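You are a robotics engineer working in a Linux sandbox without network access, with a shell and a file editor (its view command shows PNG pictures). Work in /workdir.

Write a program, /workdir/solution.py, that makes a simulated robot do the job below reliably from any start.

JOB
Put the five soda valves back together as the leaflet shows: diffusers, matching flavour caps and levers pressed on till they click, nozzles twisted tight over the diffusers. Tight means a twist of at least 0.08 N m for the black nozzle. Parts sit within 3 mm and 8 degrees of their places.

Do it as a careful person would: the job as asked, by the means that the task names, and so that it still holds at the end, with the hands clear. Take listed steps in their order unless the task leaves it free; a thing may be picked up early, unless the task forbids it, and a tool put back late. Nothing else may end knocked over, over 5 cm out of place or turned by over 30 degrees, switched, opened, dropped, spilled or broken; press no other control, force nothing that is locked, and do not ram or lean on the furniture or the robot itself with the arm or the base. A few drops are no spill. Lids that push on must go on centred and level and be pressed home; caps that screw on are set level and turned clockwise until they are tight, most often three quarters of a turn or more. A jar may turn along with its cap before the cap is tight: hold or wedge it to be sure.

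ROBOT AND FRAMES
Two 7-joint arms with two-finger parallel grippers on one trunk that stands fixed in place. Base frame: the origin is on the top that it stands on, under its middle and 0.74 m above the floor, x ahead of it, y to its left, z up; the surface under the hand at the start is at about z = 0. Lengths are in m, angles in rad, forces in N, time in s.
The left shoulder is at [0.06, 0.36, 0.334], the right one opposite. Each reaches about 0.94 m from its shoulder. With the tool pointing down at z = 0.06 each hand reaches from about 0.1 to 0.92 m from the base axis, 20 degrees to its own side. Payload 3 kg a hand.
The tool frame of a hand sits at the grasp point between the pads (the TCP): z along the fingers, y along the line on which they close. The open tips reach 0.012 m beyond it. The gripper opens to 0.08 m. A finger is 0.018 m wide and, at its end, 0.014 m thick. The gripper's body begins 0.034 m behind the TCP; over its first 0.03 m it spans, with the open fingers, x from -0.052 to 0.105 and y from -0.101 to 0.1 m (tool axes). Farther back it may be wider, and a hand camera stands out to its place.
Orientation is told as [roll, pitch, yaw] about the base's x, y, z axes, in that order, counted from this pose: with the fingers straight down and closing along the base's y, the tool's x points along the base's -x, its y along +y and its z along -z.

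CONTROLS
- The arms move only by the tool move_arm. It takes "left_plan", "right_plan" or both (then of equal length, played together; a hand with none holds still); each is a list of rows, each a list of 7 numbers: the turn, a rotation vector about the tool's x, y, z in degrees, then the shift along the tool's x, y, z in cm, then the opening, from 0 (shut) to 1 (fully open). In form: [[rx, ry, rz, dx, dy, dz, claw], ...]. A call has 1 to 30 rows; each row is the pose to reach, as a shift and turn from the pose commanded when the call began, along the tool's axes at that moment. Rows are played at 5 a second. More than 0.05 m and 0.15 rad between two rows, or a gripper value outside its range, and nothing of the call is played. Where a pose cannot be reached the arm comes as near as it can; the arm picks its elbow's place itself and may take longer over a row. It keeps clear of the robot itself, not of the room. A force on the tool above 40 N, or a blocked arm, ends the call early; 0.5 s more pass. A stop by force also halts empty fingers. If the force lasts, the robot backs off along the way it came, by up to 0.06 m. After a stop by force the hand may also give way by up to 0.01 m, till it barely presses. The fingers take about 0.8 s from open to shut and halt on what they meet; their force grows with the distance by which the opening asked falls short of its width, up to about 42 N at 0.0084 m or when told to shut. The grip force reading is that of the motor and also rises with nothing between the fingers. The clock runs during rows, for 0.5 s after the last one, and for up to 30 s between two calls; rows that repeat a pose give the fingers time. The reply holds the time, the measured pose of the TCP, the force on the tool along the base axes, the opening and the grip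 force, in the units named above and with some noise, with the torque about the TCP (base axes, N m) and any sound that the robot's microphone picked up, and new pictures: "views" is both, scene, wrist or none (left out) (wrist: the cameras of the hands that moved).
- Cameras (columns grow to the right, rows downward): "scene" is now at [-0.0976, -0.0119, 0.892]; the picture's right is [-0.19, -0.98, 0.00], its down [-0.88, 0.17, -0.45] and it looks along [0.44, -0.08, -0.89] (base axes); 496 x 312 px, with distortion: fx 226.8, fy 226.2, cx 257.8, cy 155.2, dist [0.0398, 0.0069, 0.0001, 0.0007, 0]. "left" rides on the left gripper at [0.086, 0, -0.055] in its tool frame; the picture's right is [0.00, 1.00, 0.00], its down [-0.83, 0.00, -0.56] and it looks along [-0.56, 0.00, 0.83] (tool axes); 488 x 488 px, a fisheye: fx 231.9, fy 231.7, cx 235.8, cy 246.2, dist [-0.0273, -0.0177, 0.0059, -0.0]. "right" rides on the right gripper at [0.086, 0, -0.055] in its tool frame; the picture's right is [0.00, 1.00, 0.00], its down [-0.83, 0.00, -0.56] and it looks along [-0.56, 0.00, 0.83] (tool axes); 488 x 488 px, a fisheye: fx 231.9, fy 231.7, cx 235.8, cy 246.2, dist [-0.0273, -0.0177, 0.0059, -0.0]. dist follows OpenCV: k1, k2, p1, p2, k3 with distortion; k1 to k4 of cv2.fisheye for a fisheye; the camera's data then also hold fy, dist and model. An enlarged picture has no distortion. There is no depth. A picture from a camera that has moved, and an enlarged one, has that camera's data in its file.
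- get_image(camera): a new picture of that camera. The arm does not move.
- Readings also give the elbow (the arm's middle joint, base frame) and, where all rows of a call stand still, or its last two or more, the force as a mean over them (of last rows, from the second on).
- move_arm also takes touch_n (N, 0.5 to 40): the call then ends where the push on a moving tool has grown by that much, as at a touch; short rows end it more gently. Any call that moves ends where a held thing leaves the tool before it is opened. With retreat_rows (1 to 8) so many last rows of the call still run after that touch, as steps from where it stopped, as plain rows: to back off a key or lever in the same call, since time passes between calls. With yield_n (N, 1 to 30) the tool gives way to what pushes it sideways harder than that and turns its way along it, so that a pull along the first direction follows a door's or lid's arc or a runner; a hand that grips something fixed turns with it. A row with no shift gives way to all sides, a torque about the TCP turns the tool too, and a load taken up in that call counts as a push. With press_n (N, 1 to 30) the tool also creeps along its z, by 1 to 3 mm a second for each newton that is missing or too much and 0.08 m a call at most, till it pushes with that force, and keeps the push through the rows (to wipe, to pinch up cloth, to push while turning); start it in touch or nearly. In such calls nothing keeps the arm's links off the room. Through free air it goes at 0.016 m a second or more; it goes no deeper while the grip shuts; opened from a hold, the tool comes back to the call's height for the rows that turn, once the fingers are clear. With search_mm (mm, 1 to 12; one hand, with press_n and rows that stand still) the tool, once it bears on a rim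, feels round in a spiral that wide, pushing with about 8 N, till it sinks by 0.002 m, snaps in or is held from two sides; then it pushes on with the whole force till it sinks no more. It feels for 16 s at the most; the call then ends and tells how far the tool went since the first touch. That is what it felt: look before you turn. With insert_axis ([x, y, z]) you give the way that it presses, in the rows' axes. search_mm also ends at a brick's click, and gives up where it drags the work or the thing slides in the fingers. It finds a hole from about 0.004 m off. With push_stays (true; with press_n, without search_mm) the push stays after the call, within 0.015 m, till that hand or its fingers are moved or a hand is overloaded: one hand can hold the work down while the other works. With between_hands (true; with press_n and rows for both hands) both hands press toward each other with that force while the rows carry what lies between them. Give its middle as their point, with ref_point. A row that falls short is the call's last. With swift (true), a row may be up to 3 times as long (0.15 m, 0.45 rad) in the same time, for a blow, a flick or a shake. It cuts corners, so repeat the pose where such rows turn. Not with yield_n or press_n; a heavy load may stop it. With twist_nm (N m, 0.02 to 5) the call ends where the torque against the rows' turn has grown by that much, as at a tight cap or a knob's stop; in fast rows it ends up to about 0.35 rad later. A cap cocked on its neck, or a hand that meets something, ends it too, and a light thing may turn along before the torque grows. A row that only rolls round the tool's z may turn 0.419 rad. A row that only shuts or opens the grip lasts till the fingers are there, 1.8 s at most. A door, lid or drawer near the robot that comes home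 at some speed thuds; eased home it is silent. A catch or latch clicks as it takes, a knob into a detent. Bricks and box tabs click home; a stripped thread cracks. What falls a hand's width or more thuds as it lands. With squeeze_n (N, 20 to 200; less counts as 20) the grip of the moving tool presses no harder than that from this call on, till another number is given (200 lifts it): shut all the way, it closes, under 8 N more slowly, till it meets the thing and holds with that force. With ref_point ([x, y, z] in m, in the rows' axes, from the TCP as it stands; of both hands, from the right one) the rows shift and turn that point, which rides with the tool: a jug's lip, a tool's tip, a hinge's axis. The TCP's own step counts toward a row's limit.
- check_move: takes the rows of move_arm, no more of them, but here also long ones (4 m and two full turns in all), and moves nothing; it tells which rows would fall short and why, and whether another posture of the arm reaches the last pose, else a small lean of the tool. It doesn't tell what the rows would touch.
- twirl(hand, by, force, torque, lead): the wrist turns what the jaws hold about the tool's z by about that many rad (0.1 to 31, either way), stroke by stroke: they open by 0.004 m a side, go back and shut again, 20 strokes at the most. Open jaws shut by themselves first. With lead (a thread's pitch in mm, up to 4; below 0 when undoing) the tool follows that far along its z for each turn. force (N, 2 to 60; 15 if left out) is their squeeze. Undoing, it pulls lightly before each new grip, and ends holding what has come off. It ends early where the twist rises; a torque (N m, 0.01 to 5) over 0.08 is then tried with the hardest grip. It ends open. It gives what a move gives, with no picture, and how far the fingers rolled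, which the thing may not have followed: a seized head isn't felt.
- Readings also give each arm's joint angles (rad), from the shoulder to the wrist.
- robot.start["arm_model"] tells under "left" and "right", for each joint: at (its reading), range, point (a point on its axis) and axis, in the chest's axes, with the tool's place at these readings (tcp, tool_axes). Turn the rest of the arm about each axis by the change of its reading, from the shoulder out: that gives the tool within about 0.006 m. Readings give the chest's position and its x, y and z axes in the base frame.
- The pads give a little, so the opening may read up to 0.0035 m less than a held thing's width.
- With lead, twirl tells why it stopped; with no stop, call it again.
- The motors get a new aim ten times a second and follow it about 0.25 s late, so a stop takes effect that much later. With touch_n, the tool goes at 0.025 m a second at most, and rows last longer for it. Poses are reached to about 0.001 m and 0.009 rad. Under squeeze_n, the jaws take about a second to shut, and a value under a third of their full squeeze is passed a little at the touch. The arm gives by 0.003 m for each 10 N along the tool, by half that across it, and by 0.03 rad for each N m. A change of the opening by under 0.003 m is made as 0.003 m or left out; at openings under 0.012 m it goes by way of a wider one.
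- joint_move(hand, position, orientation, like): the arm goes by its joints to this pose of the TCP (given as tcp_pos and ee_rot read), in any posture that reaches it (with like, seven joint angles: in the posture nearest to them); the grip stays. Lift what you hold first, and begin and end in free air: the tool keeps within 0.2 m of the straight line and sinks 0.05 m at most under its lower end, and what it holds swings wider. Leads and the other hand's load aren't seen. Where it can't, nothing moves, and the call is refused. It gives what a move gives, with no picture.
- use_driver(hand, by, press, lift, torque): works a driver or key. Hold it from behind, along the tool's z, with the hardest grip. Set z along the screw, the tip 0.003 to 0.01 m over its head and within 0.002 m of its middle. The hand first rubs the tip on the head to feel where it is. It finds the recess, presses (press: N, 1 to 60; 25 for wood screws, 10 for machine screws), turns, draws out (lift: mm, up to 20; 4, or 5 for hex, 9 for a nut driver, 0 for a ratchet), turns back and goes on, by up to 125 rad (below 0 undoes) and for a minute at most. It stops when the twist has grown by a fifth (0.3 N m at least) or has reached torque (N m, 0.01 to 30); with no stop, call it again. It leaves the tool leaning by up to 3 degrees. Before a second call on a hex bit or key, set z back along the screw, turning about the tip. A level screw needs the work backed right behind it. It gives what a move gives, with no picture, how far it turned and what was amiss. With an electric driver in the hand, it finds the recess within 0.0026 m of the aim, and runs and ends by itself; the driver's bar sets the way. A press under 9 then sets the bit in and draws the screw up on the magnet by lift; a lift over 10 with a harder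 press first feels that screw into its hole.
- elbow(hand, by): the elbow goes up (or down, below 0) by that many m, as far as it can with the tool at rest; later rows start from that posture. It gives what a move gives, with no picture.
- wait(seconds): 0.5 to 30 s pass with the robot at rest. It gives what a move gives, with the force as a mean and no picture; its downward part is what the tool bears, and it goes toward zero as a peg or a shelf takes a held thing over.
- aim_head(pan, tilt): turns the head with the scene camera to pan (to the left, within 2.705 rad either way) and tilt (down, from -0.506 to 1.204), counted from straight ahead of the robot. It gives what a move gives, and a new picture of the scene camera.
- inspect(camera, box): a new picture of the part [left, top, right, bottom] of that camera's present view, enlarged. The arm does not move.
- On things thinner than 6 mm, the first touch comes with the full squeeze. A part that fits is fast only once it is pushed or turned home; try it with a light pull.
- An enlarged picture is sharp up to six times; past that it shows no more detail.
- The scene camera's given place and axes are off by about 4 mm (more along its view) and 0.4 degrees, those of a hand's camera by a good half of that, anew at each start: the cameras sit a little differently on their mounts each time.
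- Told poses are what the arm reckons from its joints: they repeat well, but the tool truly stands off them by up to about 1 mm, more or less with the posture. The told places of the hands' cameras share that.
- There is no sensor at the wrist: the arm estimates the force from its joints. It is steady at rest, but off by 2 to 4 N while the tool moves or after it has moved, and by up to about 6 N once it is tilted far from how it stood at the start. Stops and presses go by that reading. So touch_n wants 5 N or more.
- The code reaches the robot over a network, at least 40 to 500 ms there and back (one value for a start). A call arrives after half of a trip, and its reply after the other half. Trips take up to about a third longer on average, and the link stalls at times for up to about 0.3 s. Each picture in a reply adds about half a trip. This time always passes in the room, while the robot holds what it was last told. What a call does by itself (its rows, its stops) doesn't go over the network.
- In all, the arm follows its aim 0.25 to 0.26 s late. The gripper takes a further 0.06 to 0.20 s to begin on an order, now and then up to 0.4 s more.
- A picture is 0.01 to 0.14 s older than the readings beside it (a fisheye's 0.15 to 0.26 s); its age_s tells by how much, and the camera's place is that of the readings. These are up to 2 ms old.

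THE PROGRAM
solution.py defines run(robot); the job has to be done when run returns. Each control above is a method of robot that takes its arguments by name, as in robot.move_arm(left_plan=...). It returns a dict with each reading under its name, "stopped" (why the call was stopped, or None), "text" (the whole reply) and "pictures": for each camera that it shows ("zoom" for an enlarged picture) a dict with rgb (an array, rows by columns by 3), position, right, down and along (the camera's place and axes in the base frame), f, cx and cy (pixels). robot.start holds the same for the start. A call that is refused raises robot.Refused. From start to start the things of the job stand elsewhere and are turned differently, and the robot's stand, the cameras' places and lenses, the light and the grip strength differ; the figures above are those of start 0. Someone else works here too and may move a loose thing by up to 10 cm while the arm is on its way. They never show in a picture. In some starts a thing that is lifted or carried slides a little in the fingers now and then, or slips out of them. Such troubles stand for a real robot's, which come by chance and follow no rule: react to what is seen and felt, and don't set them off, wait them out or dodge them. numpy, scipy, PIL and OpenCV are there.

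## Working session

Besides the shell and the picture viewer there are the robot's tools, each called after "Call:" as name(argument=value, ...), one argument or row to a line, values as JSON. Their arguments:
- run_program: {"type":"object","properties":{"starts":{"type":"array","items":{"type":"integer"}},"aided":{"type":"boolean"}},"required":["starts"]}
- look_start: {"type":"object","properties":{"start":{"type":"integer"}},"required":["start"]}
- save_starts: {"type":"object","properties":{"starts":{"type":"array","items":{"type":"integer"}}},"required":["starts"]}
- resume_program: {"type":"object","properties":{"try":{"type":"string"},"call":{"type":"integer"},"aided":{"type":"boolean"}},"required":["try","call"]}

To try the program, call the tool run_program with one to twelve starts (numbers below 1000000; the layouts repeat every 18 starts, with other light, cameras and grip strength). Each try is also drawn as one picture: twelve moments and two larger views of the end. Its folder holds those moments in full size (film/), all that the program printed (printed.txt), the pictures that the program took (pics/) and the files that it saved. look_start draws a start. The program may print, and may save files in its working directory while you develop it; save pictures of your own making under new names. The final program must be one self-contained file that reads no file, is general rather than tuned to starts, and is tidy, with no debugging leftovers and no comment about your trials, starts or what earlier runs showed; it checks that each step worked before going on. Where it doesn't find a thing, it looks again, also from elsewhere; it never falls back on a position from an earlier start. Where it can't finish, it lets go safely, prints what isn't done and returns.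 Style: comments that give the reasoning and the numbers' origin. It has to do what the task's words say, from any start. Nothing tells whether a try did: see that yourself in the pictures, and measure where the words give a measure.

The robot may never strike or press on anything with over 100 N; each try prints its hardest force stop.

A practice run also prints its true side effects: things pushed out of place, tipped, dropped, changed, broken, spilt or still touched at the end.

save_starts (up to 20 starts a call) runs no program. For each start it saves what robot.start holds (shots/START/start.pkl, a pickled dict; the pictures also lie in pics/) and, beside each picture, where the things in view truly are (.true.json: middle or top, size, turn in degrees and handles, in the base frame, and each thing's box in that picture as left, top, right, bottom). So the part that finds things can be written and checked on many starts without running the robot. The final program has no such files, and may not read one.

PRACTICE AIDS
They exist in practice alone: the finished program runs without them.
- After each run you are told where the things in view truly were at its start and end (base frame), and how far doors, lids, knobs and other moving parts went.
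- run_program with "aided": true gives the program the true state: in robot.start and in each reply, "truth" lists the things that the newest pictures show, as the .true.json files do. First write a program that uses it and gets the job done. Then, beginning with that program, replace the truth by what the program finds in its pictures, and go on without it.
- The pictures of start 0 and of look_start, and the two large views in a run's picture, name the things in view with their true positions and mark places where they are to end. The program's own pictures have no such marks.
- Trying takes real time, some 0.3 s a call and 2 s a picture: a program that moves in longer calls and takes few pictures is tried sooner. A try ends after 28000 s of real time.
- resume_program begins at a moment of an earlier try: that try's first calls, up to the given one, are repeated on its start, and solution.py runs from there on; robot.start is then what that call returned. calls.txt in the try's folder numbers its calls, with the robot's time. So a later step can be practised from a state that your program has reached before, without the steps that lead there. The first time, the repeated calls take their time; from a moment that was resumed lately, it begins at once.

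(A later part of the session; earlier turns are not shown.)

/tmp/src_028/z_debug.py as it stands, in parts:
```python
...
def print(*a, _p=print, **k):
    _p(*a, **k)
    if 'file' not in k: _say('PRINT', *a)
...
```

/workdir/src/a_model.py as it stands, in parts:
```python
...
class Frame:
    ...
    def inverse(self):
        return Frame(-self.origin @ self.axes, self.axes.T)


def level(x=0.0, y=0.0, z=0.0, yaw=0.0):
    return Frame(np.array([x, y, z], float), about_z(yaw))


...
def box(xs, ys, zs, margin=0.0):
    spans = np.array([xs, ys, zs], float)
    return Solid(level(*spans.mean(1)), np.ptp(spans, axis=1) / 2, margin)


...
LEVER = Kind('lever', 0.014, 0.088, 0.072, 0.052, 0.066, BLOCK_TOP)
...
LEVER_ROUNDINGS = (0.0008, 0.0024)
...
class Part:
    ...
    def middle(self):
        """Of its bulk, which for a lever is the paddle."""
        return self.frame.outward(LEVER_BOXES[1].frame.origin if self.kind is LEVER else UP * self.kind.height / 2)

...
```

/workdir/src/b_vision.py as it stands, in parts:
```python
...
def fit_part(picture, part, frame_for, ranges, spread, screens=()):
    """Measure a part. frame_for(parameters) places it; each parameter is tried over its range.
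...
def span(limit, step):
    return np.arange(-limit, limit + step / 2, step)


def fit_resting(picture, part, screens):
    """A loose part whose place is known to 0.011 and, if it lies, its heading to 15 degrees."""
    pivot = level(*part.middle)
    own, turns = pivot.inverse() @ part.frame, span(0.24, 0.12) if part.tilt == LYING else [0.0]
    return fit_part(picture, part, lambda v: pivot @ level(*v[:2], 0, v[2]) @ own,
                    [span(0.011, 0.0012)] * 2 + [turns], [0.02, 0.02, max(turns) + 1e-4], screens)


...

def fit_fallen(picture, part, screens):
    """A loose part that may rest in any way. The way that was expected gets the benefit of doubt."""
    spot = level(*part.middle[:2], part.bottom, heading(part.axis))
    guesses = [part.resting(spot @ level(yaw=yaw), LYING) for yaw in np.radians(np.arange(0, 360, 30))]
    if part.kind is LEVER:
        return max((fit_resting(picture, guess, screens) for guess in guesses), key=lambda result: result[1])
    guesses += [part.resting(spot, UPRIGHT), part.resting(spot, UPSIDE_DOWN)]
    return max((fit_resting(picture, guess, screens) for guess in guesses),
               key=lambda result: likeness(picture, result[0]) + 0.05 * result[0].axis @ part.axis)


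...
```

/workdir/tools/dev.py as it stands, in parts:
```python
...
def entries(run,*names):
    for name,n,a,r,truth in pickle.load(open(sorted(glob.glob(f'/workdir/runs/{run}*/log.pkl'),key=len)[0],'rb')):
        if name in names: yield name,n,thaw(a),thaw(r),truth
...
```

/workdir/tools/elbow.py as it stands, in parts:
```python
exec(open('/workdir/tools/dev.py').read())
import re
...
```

View /tmp/a.png

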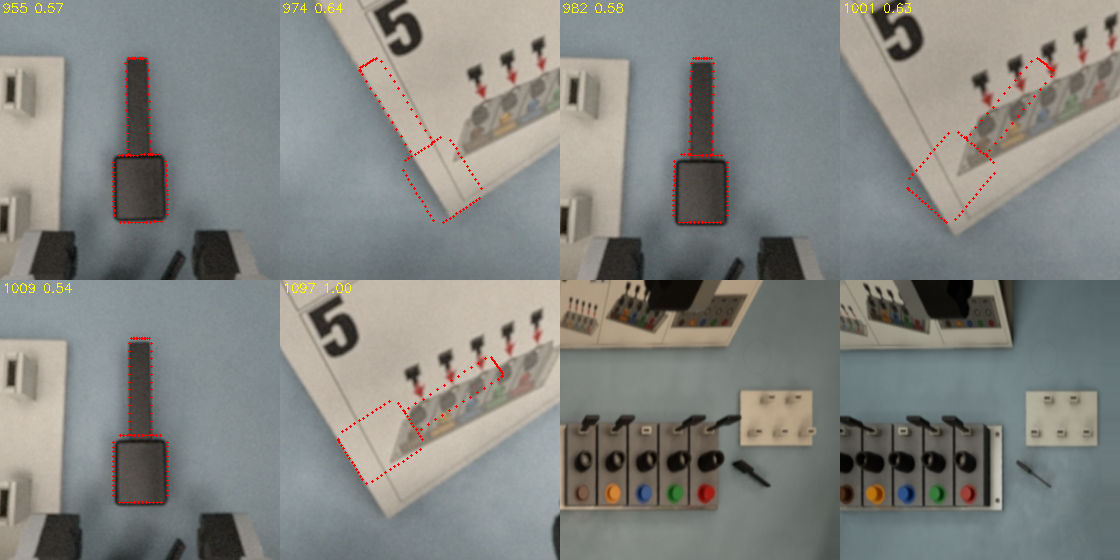

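```bash
cd /workdir; cat > /tmp/dims.py <<'E'
exec(open('/workdir/tools/dev.py').read())
from scipy.optimize import minimize
C=[]
for run in ('029_start44','029_start39','029_start46','028_start34'):
    seen=set(); k=0
    for e in list(entries(run,'fit_fallen','fit_resting'))[::-1]:
        if e[2][1].kind is LEVER and e[1] not in seen and e[3][1]>.5 and e[3][0].middle[0]<.55:
            seen.add(e[1]); up=e[3][0].tilt==0
            if sum(c[0]==run and c[4]==up for c in C)<(2 if up else 3): C.append((run,e[2][0],e[3][0],e[2][2],up))
def ev(w,t,r,sw,st,rs,j=0.053,top=0.088):
    global LEVER_BOXES,LEVER_ROUNDINGS
    LEVER_BOXES=(box((-sw,sw),(-st,st),(0,j)),box((-w,w),(-t,t),(j,top))); LEVER_ROUNDINGS=(rs,r); o=[]
    for run,pic,part,scr,up in C:
        pv=level(*part.middle); own=pv.inverse()@part.frame
        o.append(fit_part(pic,part,lambda v: pv@level(*v[:2],0,v[2])@own,[span(.0012,.0012)]*2+[[0.]],[.02,.02,1e-4 if up else .2],scr)[1])
    u=np.array([c[4] for c in C]); o=np.array(o); print(np.array([w,t,r,sw,st,rs,j,top])*1000,'lying %.2f min %.2f  up %.2f'%(o[~u].mean(),o[~u].min(),o[u].mean()),flush=True)
ev(.014,.0038,.0024,.006,.0022,.0008)
ev(.0135,.0038,.0024,.006,.0022,.0008)
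ev(.014,.0038,.0034,.006,.0022,.0008)
ev(.014,.0038,.0024,.0056,.0022,.0008)
ev(.014,.0038,.0024,.006,.0022,.0008,.054)
ev(.014,.0038,.0024,.006,.0022,.0008,.052)
ev(.014,.0038,.0024,.006,.0022,.0008,.053,.087)
ev(.014,.0038,.0024,.006,.0022,.0008,.055,.089)
E
python /tmp/dims.py
```

```text
[14.   3.8  2.4  6.   2.2  0.8 53.  88. ] lying 0.60 min 0.47  up 0.80
[13.5  3.8  2.4  6.   2.2  0.8 53.  88. ] lying 0.70 min 0.57  up 0.82
[14.   3.8  3.4  6.   2.2  0.8 53.  88. ] lying 0.63 min 0.49  up 0.79
[14.   3.8  2.4  5.6  2.2  0.8 53.  88. ] lying 0.65 min 0.53  up 0.80
[14.   3.8  2.4  6.   2.2  0.8 54.  88. ] lying 0.63 min 0.46  up 0.85
[14.   3.8  2.4  6.   2.2  0.8 52.  88. ] lying 0.60 min 0.51  up 0.73
[14.   3.8  2.4  6.   2.2  0.8 53.  87. ] lying 0.66 min 0.51  up 0.82
[14.   3.8  2.4  6.   2.2  0.8 55.  89. ] lying 0.63 min 0.49  up 0.82
```

```bash
cd /workdir; ls; wc -l src/*.py; ls tools; ls runs | tail -20
```

```text
pics
runs
shots
solution.py
src
start0
tools
  366 src/a_model.py
  463 src/b_vision.py
  260 src/c_arm.py
  332 src/d_plan.py
  475 src/e_job.py
   69 src/z_debug.py
 1965 total
base.py
build.sh
ctx.sh
dev.py
drop.py
ed.py
elbow.py
ev.sh
fall.py
fits.py
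held.py
lay.pkl
map.py
mont.py
plansim.py
stage.py
surv.py
tr.sh
why.py
027_start1
027_start11
027_start2
027_start28
028_start21
028_start29
028_start31
028_start34
028_start36
028_start37
028_start39
028_start4
028_start42
028_start43
029_start39
029_start44
029_start45
029_start46
029_start47
029_start49
```

```bash
cd /workdir; cat src/a_model.py
```

```text
"""Put five soda valves together in the leaflet's order: diffusers, nozzles, caps, levers.

The hand cameras map the table from above and are calibrated on the block's coloured rings.
Each part is measured from close by before it is gripped, again in the fingers just before it
is fitted, and a last time on its seat. Hand, grip and way are chosen against a model of all
that stands around. One arm works at a time while the other waits high above its shoulder.

Lengths are in m and angles in rad, in the base frame unless said otherwise.
"""
import copy
import itertools
from contextlib import suppress
from dataclasses import dataclass, replace
from functools import cache, cached_property

import cv2
import numpy as np
from scipy.optimize import least_squares, linear_sum_assignment
from scipy.spatial.transform import Rotation

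UP = np.array([0.0, 0.0, 1.0])


class Setback(Exception):
    """A step did not work; the job takes a new look and goes on from what it sees."""


class Barred(Setback):
    """A step cannot be done as planned, but nothing has been upset."""


# ---------------------------------------------------------------------------------- geometry

def about_z(angle):
    c, s = np.cos(angle), np.sin(angle)
    return np.array([[c, -s, 0], [s, c, 0], [0, 0, 1]])


def about_y(angle):
    c, s = np.cos(angle), np.sin(angle)
    return np.array([[c, 0, s], [0, 1, 0], [-s, 0, c]])


def unit(vectors):
    return vectors / (np.linalg.norm(vectors, axis=-1, keepdims=True) + 1e-12)


def heading(vector):
    return np.arctan2(vector[1], vector[0])


@dataclass(frozen=True, eq=False)
class Frame:
    """A place and three axes (the columns)."""
    origin: np.ndarray
    axes: np.ndarray

    def __matmul__(self, inner):
        return Frame(self.outward(inner.origin), self.axes @ inner.axes)

    def outward(self, points):
        return np.asarray(points) @ self.axes.T + self.origin

    def inward(self, points):
        return (np.asarray(points) - self.origin) @ self.axes

    def inverse(self):
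        return Frame(-self.origin @ self.axes, self.axes.T)


def level(x=0.0, y=0.0, z=0.0, yaw=0.0):
    return Frame(np.array([x, y, z], float), about_z(yaw))


def tilted(angle):
    return Frame(np.zeros(3), about_y(angle))


@dataclass(frozen=True, eq=False)
class Solid:
    """A box about a frame. Rounding its z edges fully makes it a cylinder."""
    frame: Frame
    half: np.ndarray
    margin: float = 0.0         # how far to keep off it, by how well its place is known
    rounding: float = 0.0

    def within(self, frame):
        return replace(self, frame=frame @ self.frame)

    def distance(self, points):
        over = np.abs(self.frame.inward(points)) - self.half
        flat = over[:, :2] + self.rounding
        side = np.hypot(*np.maximum(flat, 0).T) + np.minimum(flat.max(1), 0) - self.rounding
        both = np.stack([side, over[:, 2]])
        return np.hypot(*np.maximum(both, 0)) + np.minimum(both.max(0), 0)

    def box_corners(self, grow=0.0):
        return self.frame.outward(list(itertools.product((-1, 1), repeat=3)) * (self.half + grow))

    @cached_property
    def bounds(self):
        return self.box_corners().min(0), self.box_corners().max(0)

    def corners(self, grow=0.0):
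        angles = np.radians(np.arange(1, 360, 30))
        rim = np.c_[np.cos(angles), np.sin(angles)]
        rim = np.sign(rim) * (self.half[:2] - self.rounding) + rim * (self.rounding + grow)
        return self.frame.outward([[*xy, z] for xy in rim for z in (-self.half[2], self.half[2])])

    def skin(self, spacing):
        ticks = [np.linspace(-1, 1, int(2 * h / spacing) + 2) for h in self.half]
        lattice = np.stack(np.meshgrid(*ticks), -1).reshape(-1, 3)
        return self.frame.outward(lattice[np.abs(lattice).max(1) == 1] * self.half)


def box(xs, ys, zs, margin=0.0):
    spans = np.array([xs, ys, zs], float)
    return Solid(level(*spans.mean(1)), np.ptp(spans, axis=1) / 2, margin)


def cylinder(x, y, radius, zs, margin=0.0):
    half = np.array([radius, radius, (zs[1] - zs[0]) / 2])
    return Solid(level(x, y, np.mean(zs)), half, margin, radius)


# Edges are arrays of points along them, each row with its direction: x, y, z, dx, dy, dz.

ALL_ROUND = np.linspace(0, 2 * np.pi, 40, endpoint=False)


def circle_edge(radius, z, angles=ALL_ROUND):
    c, s = np.cos(angles), np.sin(angles)
    return np.c_[radius * c, radius * s, np.full_like(c, z), -s, c, 0 * c]


def line_edge(start, end, spacing=0.002):
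    start, way = np.asarray(start), np.subtract(end, start)
    count = max(2, int(np.linalg.norm(way) / spacing))
    shares = (np.arange(count) + 0.5) / count
    return np.c_[start + shares[:, None] * way, np.tile(unit(way), (count, 1))]


def turned_edges(profile, eye):
    """The edges that a convex turned shape, given as (z, radius) pairs, shows to the eye."""
    away, bearing = np.hypot(eye[0], eye[1]), heading(eye)
    angles = ALL_ROUND
    edges, facing = [], [np.full(len(angles), eye[2] < profile[0][0])]
    for (z0, r0), (z1, r1) in itertools.pairwise(profile):
        graze = (r0 + (r1 - r0) * (eye[2] - z0) / (z1 - z0)) / away
        facing.append(np.cos(angles - bearing) > graze)
        if abs(graze) < 1:
            for angle in bearing + np.arccos(graze) * np.array([-1, 1]):
                edges.append(line_edge(about_z(angle) @ [r0, 0, z0], about_z(angle) @ [r1, 0, z1]))
    facing.append(np.full(len(angles), eye[2] > profile[-1][0]))
    for k, (z, radius) in enumerate(profile):
        # The rims at the ends are sharp; a bend in between shows only where it is the outline.
        sharp = k in (0, len(profile) - 1)
        shown = facing[k] | facing[k + 1] if sharp else facing[k] ^ facing[k + 1]
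        edges.append(circle_edge(radius, z, angles[shown]))
    return np.vstack(edges)


def box_outline(solid, eye, rounding):
    """The rounded edges of a box between a face that the eye sees and one that it does not."""
    edges, core, own_eye = [], solid.half - rounding, solid.frame.inward(eye)
    for along, first, second in itertools.product(range(3), (-1, 1), (-1, 1)):
        a, b = (along + 1) % 3, (along + 2) % 3
        if (own_eye[a] * first > core[a]) != (own_eye[b] * second > core[b]):
            middle, way = np.zeros(3), np.eye(3)[along] * core
            middle[a], middle[b] = first * core[a], second * core[b]
            out = unit(np.cross(way, own_eye - middle))
            middle += rounding * out * np.sign(out @ middle)
            # Short edges get as many points as long ones: they alone tell a lengthwise shift.
            edges.append(line_edge(*solid.frame.outward([middle - way, middle + way]), core[along] / 6))
    return np.vstack(edges)


def in_sight(points, eye, solids):
    """Which of the points none of the solids hides from the eye."""
    steps = np.arange(0.003, 0.1, 0.003)
    rays = (points[:, None] + unit(eye - points)[:, None] * steps[:, None]).reshape(-1, 3)
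    free = np.ones(len(rays), bool)
    for solid in solids:
        free &= solid.distance(rays) > 0
    return free.reshape(len(points), -1).all(1)


# ------------------------------------------------------------------------ the things of the job
# All sizes were measured in enlarged pictures from the calibrated hand cameras. A part's frame
# lies in the middle of its foot, with z toward its top; a lever's x runs along its paddle.

@dataclass(frozen=True, eq=False)
class Kind:
    name: str
    radius: float
    height: float
    grip: float             # where the TCP holds it, above its foot
    row: float              # its seat's place on the valve, behind the pin
    mouth: float            # the height at which its foot meets the pin, boss, stud or slot
    seat: float             # the height of its foot when it is home
    profile: tuple = ()     # the turned body, as (z, radius)
    bore: float = 0.0       # the radius of the hole in its foot


BLOCK_TOP = 0.050
BLOCK_BODY = box((-0.070, 0.070), (-0.168, 0.168), (0, BLOCK_TOP), 0.001)
VALVE_YS = np.arange(-2, 3) * 0.068
RING_RADIUS = 0.0168
DIFFUSER = Kind('diffuser', 0.009, 0.022, 0.015, 0.0, 0.067, 0.056, ((0, 0.009), (0.0168, 0.009)), 0.0035)
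NOZZLE = Kind('nozzle', 0.017, 0.043, 0.018, 0.0, 0.056, BLOCK_TOP,
              ((0, 0.0166), (0.026, 0.0166), (0.043, 0.0125)), 0.0135)
CAP = Kind('cap', 0.012, 0.017, 0.015, -0.052, 0.059, BLOCK_TOP, ((0, 0.012), (0.016, 0.012)), 0.007)
LEVER = Kind('lever', 0.014, 0.088, 0.072, 0.052, 0.066, BLOCK_TOP)
ORDER = (DIFFUSER, NOZZLE, CAP, LEVER)      # the leaflet's
DIFFUSER_NUB = ((0.017, 0.0055), (0.0197, 0.0055), (0.0222, 0.0035))
NOZZLE_SPOUT = 0.0095
LEVER_BOXES = (box((-0.006, 0.006), (-0.0022, 0.0022), (0, 0.053)),
               box((-0.014, 0.014), (-0.0038, 0.0038), (0.053, 0.088)))
LEVER_ROUNDINGS = (0.0008, 0.0024)
RACK_HALF = (0.05, 0.085)
RACK_TOP, SOCKET_DEPTH = 0.006, 0.02
RACK_SOCKETS = ((-0.03, 0.06), (-0.03, 0.0), (-0.03, -0.06), (0.03, 0.03), (0.03, -0.03))
LEAFLET_WIDTH, LEAFLET_LENGTH, LEAFLET_LEAN = 0.42, 0.31, np.radians(25)
# Hue (degrees) and strength of the flavours' colours; see misfits().
FLAVOURS = {'red': (0, 1.1), 'orange': (-30, 1.55), 'brown': (-17, 0.2),
            'green': (-138, 0.8), 'blue': (105, 0.9)}
UPRIGHT, LYING, UPSIDE_DOWN = 0, 90, 180
TABLE_TINT = (0.73, 1.0, 1.3)       # the pale blue top against white things, in linear light
BLOCK_SHADE = (0.94, 0.79, 0.74)    # the grey block against the table, as the pictures have it


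@dataclass(frozen=True, eq=False)
class Part:
    kind: Kind
    colour: str
    frame: Frame

    def within(self, frame):
        return replace(self, frame=frame @ self.frame)

    def resting(self, spot, tilt=0):
        """With its middle over a level spot, tilted by so many degrees toward the spot's x."""
        flat = level(yaw=np.pi / 2 if self.kind is LEVER else 0.0)
        part = replace(self, frame=tilted(np.radians(tilt)) @ flat)
        return part.within(spot @ level(-part.middle[0], 0, -part.bottom))

    def twin_among(self, parts):
        """The same part in another map, if it is there; a map is good to about 0.004."""
        return next((part for part in parts
                     if part.name == self.name and np.hypot(*(part.middle - self.middle)[:2]) < 0.008), None)

    @property
    def name(self):
        return f'{self.colour} {self.kind.name}'

    @property
    def middle(self):
        """Of its bulk, which for a lever is the paddle."""
        return self.frame.outward(LEVER_BOXES[1].frame.origin if self.kind is LEVER else UP * self.kind.height / 2)

    @property
    def axis(self):
        return self.frame.axes[:, 2]

    @property
    def tilt(self):
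        """To the nearest quarter turn: UPRIGHT, LYING or UPSIDE_DOWN."""
        return 90 * round(np.arccos(np.clip(self.axis[2], -1, 1)) * 2 / np.pi)

    @property
    def in_rack(self):
        """Said of a loose part: a lever does not stand by itself."""
        return self.kind is LEVER and self.tilt == UPRIGHT

    @property
    def bottom(self):
        return self.corners()[:, 2].min()

    @property
    def width(self):
        """Along y, which in the tool's frame is the line on which the fingers close."""
        return np.ptp(self.corners()[:, 1])

    def corners(self):
        return np.vstack([solid.corners() for solid in self.solids()])

    def solids(self, margin=0.0):
        kind = self.kind
        shapes = LEVER_BOXES if kind is LEVER else [cylinder(0, 0, kind.radius, (0, kind.height))]
        return [replace(shape, margin=margin).within(self.frame) for shape in shapes]

    def edges(self, eye, screens=()):
        """The edges that it shows to the eye past the screens, in its own frame."""
        own_eye = self.frame.inward(eye)
        if self.kind is LEVER:
            stem, paddle = map(box_outline, LEVER_BOXES, [own_eye] * 2, LEVER_ROUNDINGS)
            edges = np.vstack([stem[in_sight(stem[:, :3], own_eye, LEVER_BOXES[1:])], paddle])
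        else:
            edges = turned_edges(self.kind.profile, own_eye)
        if self.kind is DIFFUSER:
            nub = turned_edges(DIFFUSER_NUB, own_eye)[::3]
            body = cylinder(0, 0, DIFFUSER.radius, (0, DIFFUSER_NUB[0][0]))
            edges = np.vstack([edges, nub[in_sight(nub[:, :3], own_eye, [body])]])
        if self.kind is NOZZLE and own_eye[2] > NOZZLE.height:
            edges = np.vstack([edges, circle_edge(NOZZLE_SPOUT, NOZZLE.height)])
        if self.kind.bore and own_eye[2] < 0:
            edges = np.vstack([edges, circle_edge(self.kind.bore, 0)])
        return edges[in_sight(self.frame.outward(edges[:, :3]), eye, screens)]


def seat_of(kind, valve):
    """A part's home in the block's frame, which lies on the table under the middle pin."""
    return level(kind.row, VALVE_YS[valve], kind.seat, np.pi / 2)


def block_solids():
    solids = [box((-0.078, 0.078), (-0.193, 0.193), (0, 0.004), 0.001), BLOCK_BODY]
    for y in VALVE_YS:
        solids += [cylinder(CAP.row, y, 0.006, (BLOCK_TOP, CAP.mouth), 0.001),
                   cylinder(0, y, 0.0122, (BLOCK_TOP, NOZZLE.mouth), 0.001),
                   cylinder(0, y, 0.003, (BLOCK_TOP, DIFFUSER.mouth), 0.003),
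                   box((0.046, 0.057), (y - 0.0095, y + 0.0095), (BLOCK_TOP, LEVER.mouth), 0.002)]
    return solids


def rack_solids():
    x, y = np.add(RACK_HALF, 0.003)     # its place is known to about that
    return [box((-x, x), (-y, y), (0, RACK_TOP), 0.001)] + [
        box((x - 0.007, x + 0.007), (y - 0.011, y + 0.011), (0, RACK_TOP + SOCKET_DEPTH), 0.004)
        for x, y in RACK_SOCKETS]


def leaflet_solids():
    """The sheet and the room for its prop; the frame lies in the middle of the lower edge."""
    ys = (-LEAFLET_WIDTH / 2, LEAFLET_WIDTH / 2)
    sheet = box((0, 0.01), ys, (0, LEAFLET_LENGTH), 0.012)
    return [sheet.within(tilted(LEAFLET_LEAN)),
            box((0.05, 0.17), ys, (0, 0.09), 0.008), box((0.09, 0.16), ys, (0, 0.18), 0.008)]


def robot_solids():
    """The head's post and the arms' feet, with the room that the robot itself keeps round them."""
    solids = [cylinder(0, 0, 0.06, (0, 0.15), 0.005), cylinder(0, 0, 0.04, (0, 0.55), 0.005)]
    for y in (-0.36, 0.36):
        solids += [cylinder(0.06, y, radius, zs) for radius, zs in
                   ((0.092, (0, 0.04)), (0.099, (0.04, 0.14)), (0.078, (0.14, 0.40)))]
    return solids


HAND_IN_VIEW = 7        # so many of the hand's solids show in its own camera


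def hand_solids(gap):
    """The hand in its tool frame: from the data sheet and from pictures of it from the side."""
    solids = []
    for side in (-1, 1):
        # A finger: the pad, then two steps for the crank that leads outward behind it.
        for inner, outer, zs in ((0, 0.014, (-0.011, 0.0115)), (0.009, 0.020, (-0.019, -0.011)),
                                 (0.012, 0.026, (-0.035, -0.019))):
            solids.append(box((-0.0095, 0.0095), side * (gap / 2 + np.array([inner, outer])), zs))
    camera = Solid(Frame(np.array([0.092, 0, -0.068]), about_y(-0.6)), np.full(3, 0.0135))
    return solids + [box((-0.022, 0.022), (-0.102, 0.102), (-0.060, -0.0345)),
                     box((-0.032, 0.032), (-0.104, 0.104), (-0.155, -0.060)),
                     box((-0.053, -0.028), (-0.018, 0.018), (-0.087, -0.046)),
                     box((0.030, 0.080), (-0.006, 0.006), (-0.100, -0.072)), camera]
```

```bash
cd /workdir; cat src/b_vision.py
```

```text
# ----------------------------------------------------------------------------------- pictures

class Picture:
    """A picture and its camera. The trim shifts and turns the told camera to where it truly is."""

    def __init__(self, data, trim=np.zeros(6), screens=()):
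        self.data, self.trim = data, trim
        self.screens = list(screens)    # the camera's own hand, which hides part of the view
        self.told = Frame(np.array(data['position']),
                          np.c_[data['right'], data['down'], data['along']])
        self.camera = self.trimmed(trim)
        self.eye = self.camera.origin
        self.size = np.array(data['rgb'].shape[1::-1])

    def trimmed(self, trim):
        return self.told @ Frame(trim[:3], Rotation.from_rotvec(trim[3:]).as_matrix())

    def project(self, points, camera=None):
        """Columns and rows of points. The told centre counts from the picture's corner."""
        x, y, z = np.moveaxis((camera or self.camera).inward(points), -1, 0)
        data, radius = self.data, np.hypot(x, y) + 1e-12
        if data.get('model') == 'fisheye':
            angle = np.minimum(np.arctan2(radius, z), 1.4)
            scale = angle * np.polyval([*data['dist'][::-1], 1], angle ** 2) / radius
        else:
            # Enlarged pictures are plain; the head's wide view only serves to aim them.
            scale = 1 / np.maximum(z, 1e-3)
        return np.stack([data['cx'] + data['f'] * x * scale,
                         data['cy'] + data.get('fy', data['f']) * y * scale], -1) - 0.5

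    def shows(self, pixels):
        inside = ((pixels > 1) & (pixels < self.size - 2)).all(-1)
        if self.data.get('model') == 'fisheye':
            off_centre = np.linalg.norm(pixels - [self.data['cx'], self.data['cy']], axis=-1)
            inside &= off_centre < 0.48 * self.size[0]
        return inside

    def pixel_at(self, point):
        """The length that one pixel spans at a point."""
        return np.linalg.norm(point - self.eye) / self.data['f']

    def scaled(self, factor):
        data = {**self.data, **{name: self.data[name] * factor for name in ('f', 'cx', 'cy')}}
        data['rgb'] = cv2.resize(np.asarray(data['rgb'], np.float32), None, fx=factor, fy=factor,
                                 interpolation=cv2.INTER_AREA if factor < 1 else cv2.INTER_LINEAR)
        return Picture(data, self.trim, self.screens)

    @cached_property
    def rgb(self):
        return cv2.GaussianBlur(np.asarray(self.data['rgb'], np.float32), (0, 0), 0.7)

    @cached_property
    def tones(self):
        """The root evens out the contrast of edges in the light and in the shade."""
        return np.sqrt(self.rgb + 4)


def enlarged(robot, camera, wide, points):
    """The data of a new, enlarged picture of the points. The box's corners become its corners."""
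    rays = wide.camera.inward(points)
    rays /= np.maximum(rays[:, 2:], 0.01)
    corners = wide.project(wide.camera.outward([rays.min(0), rays.max(0)]))
    frame = np.clip(corners + 0.5, 0, wide.size).round(1)
    try:
        return robot.inspect(camera=camera, box=frame.ravel().tolist())['pictures']['zoom']
    except robot.Refused as refusal:
        raise Setback(f'out of the view of the {camera} camera: {refusal}') from refusal


def sample(image, pixels):
    flat = pixels.reshape(len(pixels), -1, 2).astype(np.float32)
    values = cv2.remap(image, flat, None, cv2.INTER_LINEAR, borderMode=cv2.BORDER_REPLICATE)
    return values.reshape(pixels.shape[:-1] + image.shape[2:])


# ------------------------------------------------------------------- finding things by colour

CELL = 0.002


def grid(xs, ys):
    return np.stack(np.meshgrid(np.arange(*xs, CELL), np.arange(*ys, CELL), indexing='ij'), -1)


def grid_round(frame):
    return grid(*zip(frame.origin[:2] - 0.2, frame.origin[:2] + 0.2))


def top_view(picture, cells, z, screens=(), grow=0.003):
    """The picture laid on the cells of a level plane, and which of them it really shows."""
    pixels = picture.project(np.dstack([cells, np.full(cells.shape[:2], z)]))
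    seen, eye = picture.shows(pixels).astype(np.uint8), picture.eye
    for solid in [*screens, *picture.screens]:
        rays = solid.corners(grow) - eye
        shadow = eye[:2] + rays[:, :2] * (eye[2] - z) / np.maximum(-rays[:, 2:], 0.003)
        outline = ((shadow - cells[0, 0]) / CELL)[:, ::-1].round().astype(np.int32)
        cv2.fillConvexPoly(seen, cv2.convexHull(outline), 0)
    return sample(picture.rgb, pixels), seen > 0


def table_colour(rgb, seen):
    """Colours are judged against the table's, which frees them of a camera's cast and exposure.
    Of all that fills much of a view, the table is the bluest."""
    rgb = rgb[seen] + 1
    blueness = rgb[:, 2] / (rgb[:, 0] + 6)
    return np.median(rgb[blueness >= np.median(blueness)], axis=0) if len(rgb) else np.ones(3)


def misfits(ratios):
    """How unlike each flavour colours are, given against the table; 1 is the usual scatter.
    Glare adds the same light to all channels, so their differences in linear light are used."""
    red, green, blue = np.moveaxis(ratios ** 2.2 * TABLE_TINT, -1, 0)
    tint = red - green + 1j * (blue - green) + 1e-9
    apart = [np.log(tint / strength / np.exp(1j * np.radians(hue))) for hue, strength in FLAVOURS.values()]
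    return np.hypot(np.real(apart) / 0.55, np.imag(apart) / 0.26)


def colours(rgb, seen, ground=None):
    """Masks of the colours of the job. Given the ground's shade against the table, they are
    judged against the ground nearby, shadows and all."""
    table = table_colour(rgb, seen)
    if ground:
        nearby = cv2.medianBlur(np.where(seen[..., None], rgb, table * ground).astype(np.uint8), 41)
        table = (nearby + 1.0) / ground
    # The offset keeps the grain in dark places from counting as colour.
    red, green, blue = np.moveaxis(np.log((rgb + 6) / (table + 6)), -1, 0)
    warmth, light = red - blue, np.max([red, green, blue], axis=0)
    grey = -np.log(TABLE_TINT) / 2.2
    purity = np.hypot(red - green - grey[0], blue - green - grey[2])
    misfit = misfits(rgb / table)
    masks = {name: own <= np.minimum(misfit.min(0), 1.8) for name, own in zip(FLAVOURS, misfit)}
    masks['brown'] &= green < -0.05     # white things have a tinge of it too, but are lighter
    masks['vivid'] = (purity > 0.4) | ((purity > 0.17) & (warmth > 0.4))
    masks['white'] = (warmth > 0.1) & (purity < 0.17) & (light > (0.1 if ground else -0.2))
    masks['black'] = (light < -0.65) & (purity < 0.35) & ~masks['brown']
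    masks['glaring'] = (purity < 0.12) & (light < 0.05)     # a flat black face from above
    masks['table'] = (np.abs(warmth) < 0.13) & (light > -0.9)
    return {name: mask & seen for name, mask in masks.items()}


def colour_shares(pictures, cells, z, screens=()):
    """For each colour and cell: the share of the pictures that show this colour there."""
    views = [top_view(picture, cells, z, screens) for picture in pictures]
    masks = [colours(*view) for view in views]
    count = np.maximum(sum(seen for _, seen in views), 1)
    return {name: (sum(m[name] for m in masks) / count).astype(np.float32) for name in masks[0]}


def locate(pictures, cells, pattern, screens=()):
    """The level frame in which a pattern fits best, and how well (up to 1).

    The pattern lists (colour, weight, z, xs, ys): points where the colour must or must not be.
    The things of the work place face the robot, so turns of up to 30 degrees are tried."""
    shares = {z: colour_shares(pictures, cells, z, screens) for z in {entry[2] for entry in pattern}}
    pad, (rows, columns) = 160, cells.shape[:2]
    layers = [np.pad(cv2.GaussianBlur(shares[z][colour], (0, 0), 1.5), pad)
              for colour, _, z, _, _ in pattern]
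    best = (-np.inf, None)
    for yaw in np.radians(np.arange(-30, 31, 1.5)):
        total = np.zeros((rows, columns), np.float32)
        for layer, (_, weight, _, xs, ys) in zip(layers, pattern):
            points = np.array(list(itertools.product(xs, ys))) @ about_z(yaw)[:2, :2].T
            for i, j in (points / CELL).round().astype(int) + pad:
                total += layer[i:i + rows, j:j + columns] * (weight / len(points))
        if total.max() > best[0]:
            best = (total.max(), level(*cells.reshape(-1, 2)[total.argmax()], 0, yaw))
    return best[1], best[0]


BLOCK_PATTERN = (
    ('vivid', 0.6, BLOCK_TOP, CAP.row + np.array([-0.009, 0.009]), [*VALVE_YS - 0.009, *VALVE_YS + 0.009]),
    ('vivid', -0.3, BLOCK_TOP, [CAP.row], [*VALVE_YS - 0.022, *VALVE_YS + 0.022]),
    ('vivid', -0.3, BLOCK_TOP, [CAP.row + 0.022], VALVE_YS),
    ('white', 0.4, BLOCK_TOP, [-0.005, 0.005], VALVE_YS))
RACK_PATTERN = (
    ('white', 0.5, RACK_TOP, [-0.046, 0.046], np.linspace(-0.08, 0.08, 7)),
    ('white', 0.5, RACK_TOP, np.linspace(-0.045, 0.045, 5), [-0.081, 0, 0.081]),
    ('white', -0.5, RACK_TOP, [-0.054, 0.054], np.linspace(-0.08, 0.08, 7)),
    ('white', -0.5, RACK_TOP, np.linspace(-0.045, 0.045, 5), [-0.089, 0.089]))
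LEAFLET_PATTERN = (
    ('white', 0.4, 0.0, [0.005], np.linspace(-0.205, 0.205, 11)),
    ('white', -0.4, 0.0, [-0.005], np.linspace(-0.205, 0.205, 11)),
    ('white', 0.3, 0.04, [0.04 * np.tan(LEAFLET_LEAN)], [-0.205, 0.205]),
    ('white', -0.3, 0.04, [0.04 * np.tan(LEAFLET_LEAN)], [-0.215, 0.215]),
    ('white', 0.3, 0.12, [0.12 * np.tan(LEAFLET_LEAN)], np.linspace(-0.2, 0.2, 11)))


def table_bounds(pictures, cells):
    """The lowest and the highest x and y of the table top."""
    table = (colour_shares(pictures, cells, 0.0)['table'] > 0.45).astype(np.uint8)
    table = cv2.morphologyEx(table, cv2.MORPH_OPEN, np.ones((15, 15), np.uint8))
    if not table.any():
        raise Setback('the table is not in view')
    return cells[table > 0].min(0), cells[table > 0].max(0)


def find_furniture(pictures, head_pictures):
    """The table's bounds and the frames of block, rack and leaflet."""
    table = table_bounds(pictures + head_pictures, grid((0, 0.95), (-1, 1)))
    frames = []
    for name, pattern in (('block', BLOCK_PATTERN), ('rack', RACK_PATTERN), ('leaflet', LEAFLET_PATTERN)):
        # The block is as pale and as wide as the leaflet, so once found it is left out.
        screens = [BLOCK_BODY.within(block) for block in frames[:1]]
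        frame, score = locate(pictures, grid(*zip(*table)), pattern, screens)
        if score < 0.3:
            raise Setback(f'the {name} is not in view')
        frames.append(frame)
    return table, *frames


def ring_flavours(pictures, block):
    """The flavour of each valve, by the ring round its stud. Each flavour occurs once."""
    cells, costs = grid_round(block), np.zeros((len(VALVE_YS), len(FLAVOURS)))
    for picture in pictures:
        rgb, seen = top_view(picture, cells, BLOCK_TOP)
        ratios = rgb / table_colour(rgb, seen)
        for valve, y in enumerate(VALVE_YS):
            away = np.linalg.norm(cells - block.outward([CAP.row, y, 0])[:2], axis=-1)
            costs[valve] += np.minimum(misfits(ratios[seen & (away > 0.008) & (away < 0.015)]), 6).sum(1)
    return [list(FLAVOURS)[k] for k in linear_sum_assignment(costs)[1]]


def find_levers(pictures, rack):
    """The levers that stand in the rack: where a paddle would be, the pictures are black."""
    cells = grid_round(rack)
    black = colour_shares(pictures, cells, RACK_TOP + LEVER.grip)['black']
    levers = [Part(LEVER, 'black', rack @ level(*xy, RACK_TOP, np.pi / 2)) for xy in RACK_SOCKETS]
    return [lever for lever in levers
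            if black[np.linalg.norm(cells - lever.middle[:2], axis=-1) < 0.008].mean() > 0.25]


def find_parts(pictures, cells, sought, screens, floor=0.0, ground=1.0):
    """Loose parts of the sought kinds and colours, the surest first: patches of a part's colour
    that are just about its size."""
    # Laid on a plane through the parts' bodies, the patches of all views overlap at the parts.
    views = [top_view(picture, cells, floor + 0.015, screens) for picture in pictures]
    masks = [colours(*view, ground) for view in views]
    seen = sum(view[1] for view in views).astype(np.float32)
    away = np.hypot(*np.mgrid[-25:26, -25:26]) * CELL
    scores = []
    for kind, colour in sought:
        votes = sum(mask[colour] | mask['glaring'] & (kind is LEVER) for mask in masks).astype(np.float32)
        inner, outer = away < 0.8 * kind.radius, np.abs(away - 2.2 * kind.radius) < 0.004
        inside, outside = (
            cv2.filter2D(votes, -1, area / area.sum())
            / np.maximum(cv2.filter2D(seen, -1, area / area.sum()), 0.8) for area in (inner, outer))
        scores.append(cv2.GaussianBlur(inside - 1.5 * outside, (0, 0), 1.0))
    scores, parts = np.array(scores), []
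    points = np.c_[cells.reshape(-1, 2), np.full(seen.size, floor + 0.015)]
    for solid in screens:
        scores[:, solid.distance(points).reshape(seen.shape) < 0.004] = 0
    while scores.max() > 0.42 and len(parts) < 40:
        which, i, j = np.unravel_index(scores.argmax(), scores.shape)
        part = Part(*sought[which], level(*cells[i, j], floor))
        parts.append(part.resting(part.frame, LYING) if part.kind is LEVER else part)
        extent = max(part.kind.radius + 0.012, 0.8 * part.kind.height)
        scores[:, np.linalg.norm(cells - cells[i, j], axis=-1) < extent] = 0
    return parts


def find_strays(pictures, block, sought, screens):
    """Parts that have fallen onto the block. The table round it is hidden, and so are its rings,
    which would pass for caps."""
    top = level(z=BLOCK_TOP)
    tile = replace(BLOCK_BODY, frame=top, half=BLOCK_BODY.half * [1, 1, 0])
    covers = [tile.within(level(*2 * tile.half[:2] * step))
              for step in itertools.product((-1, 0, 1), repeat=2) if any(step)]
    covers += [cylinder(CAP.row, y, RING_RADIUS, (0, 0)).within(top) for y in VALVE_YS]
    screens = [solid for solid in screens if solid.bounds[1][2] > BLOCK_TOP + 0.001]
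    screens += [cover.within(block) for cover in covers]
    return find_parts(pictures, grid_round(block), sought, screens, BLOCK_TOP, BLOCK_SHADE)


# -------------------------------------------------------------------- measuring things by edges

FINE_PIXEL = 0.00025    # at this scale most of the grain is gone, and all close-ups are judged alike


def edge_pixels(picture, frame, edges, camera=None):
    """Where the points of the edges fall in the picture, and the directions across them."""
    pixels = picture.project(frame.outward(edges[:, :3]), camera)
    along = picture.project(frame.outward(edges[:, :3] + 1e-4 * edges[:, 3:]), camera) - pixels
    return pixels, unit(along[:, ::-1] * [1, -1])


def contrast(tones, pixels, across):
    """How clearly the colour steps across these places, from 0 to 1."""
    step = np.linalg.norm(sample(tones, pixels + across) - sample(tones, pixels - across), axis=-1)
    return step ** 2 / (step ** 2 + 0.6 ** 2)     # grain alone makes steps of about 0.2


def nearest_edges(picture, pixels, across, reach):
    """The clearest step within reach (pixels) of each place, and a weight for it."""
    shifts = np.linspace(-reach, reach, 41)
    line = pixels[:, None] + shifts[:, None] * across[:, None]
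    step = np.linalg.norm(sample(picture.tones, line + across[:, None])
                          - sample(picture.tones, line - across[:, None]), axis=-1)
    peak = np.zeros(step.shape, bool)
    peak[:, 1:-1] = (step[:, 1:-1] >= step[:, :-2]) & (step[:, 1:-1] > step[:, 2:])
    clear = peak * step ** 2 / (step ** 2 + 0.6 ** 2)
    chosen = np.arange(len(line)), (clear * (1 - 0.4 * (shifts / reach) ** 2)).argmax(1)
    return line[chosen], clear[chosen]


def fit_edges(pictures, predict, start, spread, reaches):
    """Parameters that bring predicted edges onto those seen; each is about 0 give or take its
    spread. predict(parameters) gives edge_pixels for every picture. Also tells which share of
    the edges is really there."""
    values = np.array(start, float)
    for reach in reaches:
        found = [(across, *nearest_edges(picture, pixels, across, reach))
                 for picture, (pixels, across) in zip(pictures, predict(values))]

        def misses(trial):
            return np.concatenate([((pixels - seen) * across).sum(1)
                                   for (pixels, _), (across, seen, _) in zip(predict(trial), found)])

        weights = np.concatenate([clear for _, _, clear in found])
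        for _ in range(2):
            # Steps that belong to something else lie far off and lose their say.
            say = np.sqrt(weights / (1 + (3 * misses(values) / reach) ** 2)) * 3 / reach
            values = least_squares(lambda trial: np.r_[say * misses(trial), trial / spread],
                                   values, x_scale=spread, max_nfev=4).x
    return values, np.mean(np.minimum(3 * weights, 1) / (1 + (2 * misses(values) / reach) ** 4))


def ring_edges():
    ring = circle_edge(RING_RADIUS, BLOCK_TOP + 0.0003)
    return np.vstack([ring + [CAP.row, y, 0, 0, 0, 0] for y in VALVE_YS])


def visible_rings(picture, block, screens):
    edges = ring_edges()
    points = block.outward(edges[:, :3])
    return edges[in_sight(points, picture.eye, [*screens, *picture.screens])
                 & picture.shows(picture.project(points))]


def calibrate(pictures, block, screens):
    """A hand camera's trim and the block's frame, from views of the rings from several sides:
    an error of the mount turns with the hand, while the rings stay."""
    rings = [visible_rings(picture, block, screens) for picture in pictures]

    def predict(values):
        return [edge_pixels(picture, block @ level(*values[6:]), edges, picture.trimmed(values[:6]))
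                for picture, edges in zip(pictures, rings)]

    # The data sheet puts the mount within about 2 mm and 0.004 rad.
    spread = np.array([0.002, 0.002, 0.004] + [0.004] * 3 + [0.005, 0.005, 0.001, 0.03])
    values, support = fit_edges(pictures, predict, np.zeros(10), spread, (12, 8, 5, 3, 2))
    return values[:6], block @ level(*values[6:]), support


def fit_block(picture, block, screens):
    """The block as the arm reckons it in this very posture, which may differ by about 1 mm."""
    edges = visible_rings(picture, block, screens)
    if len(edges) < 20:
        return block
    values, support = fit_edges(
        [picture], lambda values: [edge_pixels(picture, block @ level(*values), edges)],
        np.zeros(3), np.array([0.0005, 0.0005, 0.0003]), (4, 2.5, 2))
    return block @ level(*values) if support > 0.5 else block


def fit_part(picture, part, frame_for, ranges, spread, screens=()):
    """Measure a part. frame_for(parameters) places it; each parameter is tried over its range.
    Gives the part and the share of its edges that the picture bears out."""
    picture = picture.scaled(picture.pixel_at(part.middle) / FINE_PIXEL)
    screens = [solid for solid in (*screens, *picture.screens)
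               if solid.distance(np.linspace(part.middle, picture.eye, 20)).min() < 0.06]

    def edges_for(values):
        return replace(part, frame=frame_for(values)).edges(picture.eye, screens)

    trials = np.array(list(itertools.product(*ranges)), float)
    edges = edges_for(trials.mean(0))
    if len(edges) < 20:
        return part, 0.0
    # The ranges' steps move an edge by up to about 1 mm, so edges are widened to that.
    tones = cv2.GaussianBlur(picture.tones, (0, 0), 1.8)
    pixels, across = map(np.array, zip(*(edge_pixels(picture, frame_for(t), edges) for t in trials)))
    along = across[..., ::-1] * [1, -1]
    scores = (contrast(tones, pixels, 2 * across) - contrast(tones, pixels, 2 * along)).mean(1)
    results = [(part, 0.0)]
    while scores.max() > -1 and len(results) < 6:
        start = scores.argmax()
        scores[np.abs(pixels - pixels[start]).mean((1, 2)) < 4] = -1
        shown = max(edges_for(trials[start]), edges[::2], key=len)
        values, support = fit_edges(
            [picture], lambda values: [edge_pixels(picture, frame_for(values), shown)],
            trials[start], np.array(spread), (7, 4, 2.5))
        results.append((replace(part, frame=frame_for(values)), support))
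    return max(results, key=lambda result: result[1])


def span(limit, step):
    return np.arange(-limit, limit + step / 2, step)


def fit_resting(picture, part, screens):
    """A loose part whose place is known to 0.011 and, if it lies, its heading to 15 degrees."""
    pivot = level(*part.middle)
    own, turns = pivot.inverse() @ part.frame, span(0.24, 0.12) if part.tilt == LYING else [0.0]
    return fit_part(picture, part, lambda v: pivot @ level(*v[:2], 0, v[2]) @ own,
                    [span(0.011, 0.0012)] * 2 + [turns], [0.02, 0.02, max(turns) + 1e-4], screens)


def likeness(picture, part):
    """Tells ways of resting apart. Most of a wrong outline runs through plain table or plain
    part; where two outlines are alike, the bore in the foot decides."""
    picture = picture.scaled(picture.pixel_at(part.middle) / FINE_PIXEL)
    tones = cv2.GaussianBlur(picture.tones, (0, 0), 1.5)
    steepness = np.sqrt(np.square(np.gradient(tones, axis=(0, 1))).sum((0, 3)))
    pixels, _ = edge_pixels(picture, part.frame, part.edges(picture.eye))
    outline = cv2.polylines(np.zeros(steepness.shape, np.uint8), [cv2.convexHull(pixels.round().astype(np.int32))], True, 1)
    score = np.log(cv2.mean(steepness, outline)[0] + 1e-6)
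    if part.frame.inward(picture.eye)[2] < -0.02:
        bore = edge_pixels(picture, part.frame, circle_edge(part.kind.bore, 0))
        score += 0.5 * (nearest_edges(picture, *bore, 3)[1].mean() - 0.3)
    return score


def fit_fallen(picture, part, screens):
    """A loose part that may rest in any way. The way that was expected gets the benefit of doubt."""
    spot = level(*part.middle[:2], part.bottom, heading(part.axis))
    guesses = [part.resting(spot @ level(yaw=yaw), LYING) for yaw in np.radians(np.arange(0, 360, 30))]
    if part.kind is LEVER:
        return max((fit_resting(picture, guess, screens) for guess in guesses), key=lambda result: result[1])
    guesses += [part.resting(spot, UPRIGHT), part.resting(spot, UPSIDE_DOWN)]
    return max((fit_resting(picture, guess, screens) for guess in guesses),
               key=lambda result: likeness(picture, result[0]) + 0.05 * result[0].axis @ part.axis)


def fit_seated(picture, part, screens):
    """A part that may stand too high on its seat, or beside it."""
    aside = unit(np.cross(picture.eye - part.middle, UP))
    results = [fit_part(picture, part, lambda v: level(*v[0] * aside + v[1] * UP) @ part.frame,
                        [span(0.0036, 0.0012), heights], [0.02] * 2, screens)
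               for heights in (span(0.0012, 0.0012), span(0.006, 0.0012) + 0.0084)]
    return max(results, key=lambda result: result[1])


def fit_held(picture, part, tool):
    """A part that may have slid down between the pads."""
    across, nearby = tool.axes[:, 1], span(0.0012, 0.0012)
    ways = np.array([-UP, np.cross(across, UP), across])

    def attempt(slides):
        seen, support = fit_part(picture, part, lambda v: level(*v @ ways) @ part.frame,
                                 [slides, nearby, 0.7 * nearby], [0.001 + max(slides), 0.001, 0.001])
        return support, ways @ (seen.middle - part.middle)

    # From here, a slide under 0.0025 cannot be told from a small error in the part's distance.
    # That distance was seen better while the part stood, so it is kept.
    support, shift = attempt(nearby)
    results = [(support + 0.05, shift * [0, 0, 1])]
    for middle in (0.006, 0.014, 0.022):
        support, shift = attempt(middle + span(0.0036, 0.0012))
        if shift[0] > 0.0025:
            results.append((support, shift * [1, 0, 1]))
    support, shift = max(results, key=lambda result: result[0])
    return part.within(level(*shift @ ways)), support
```

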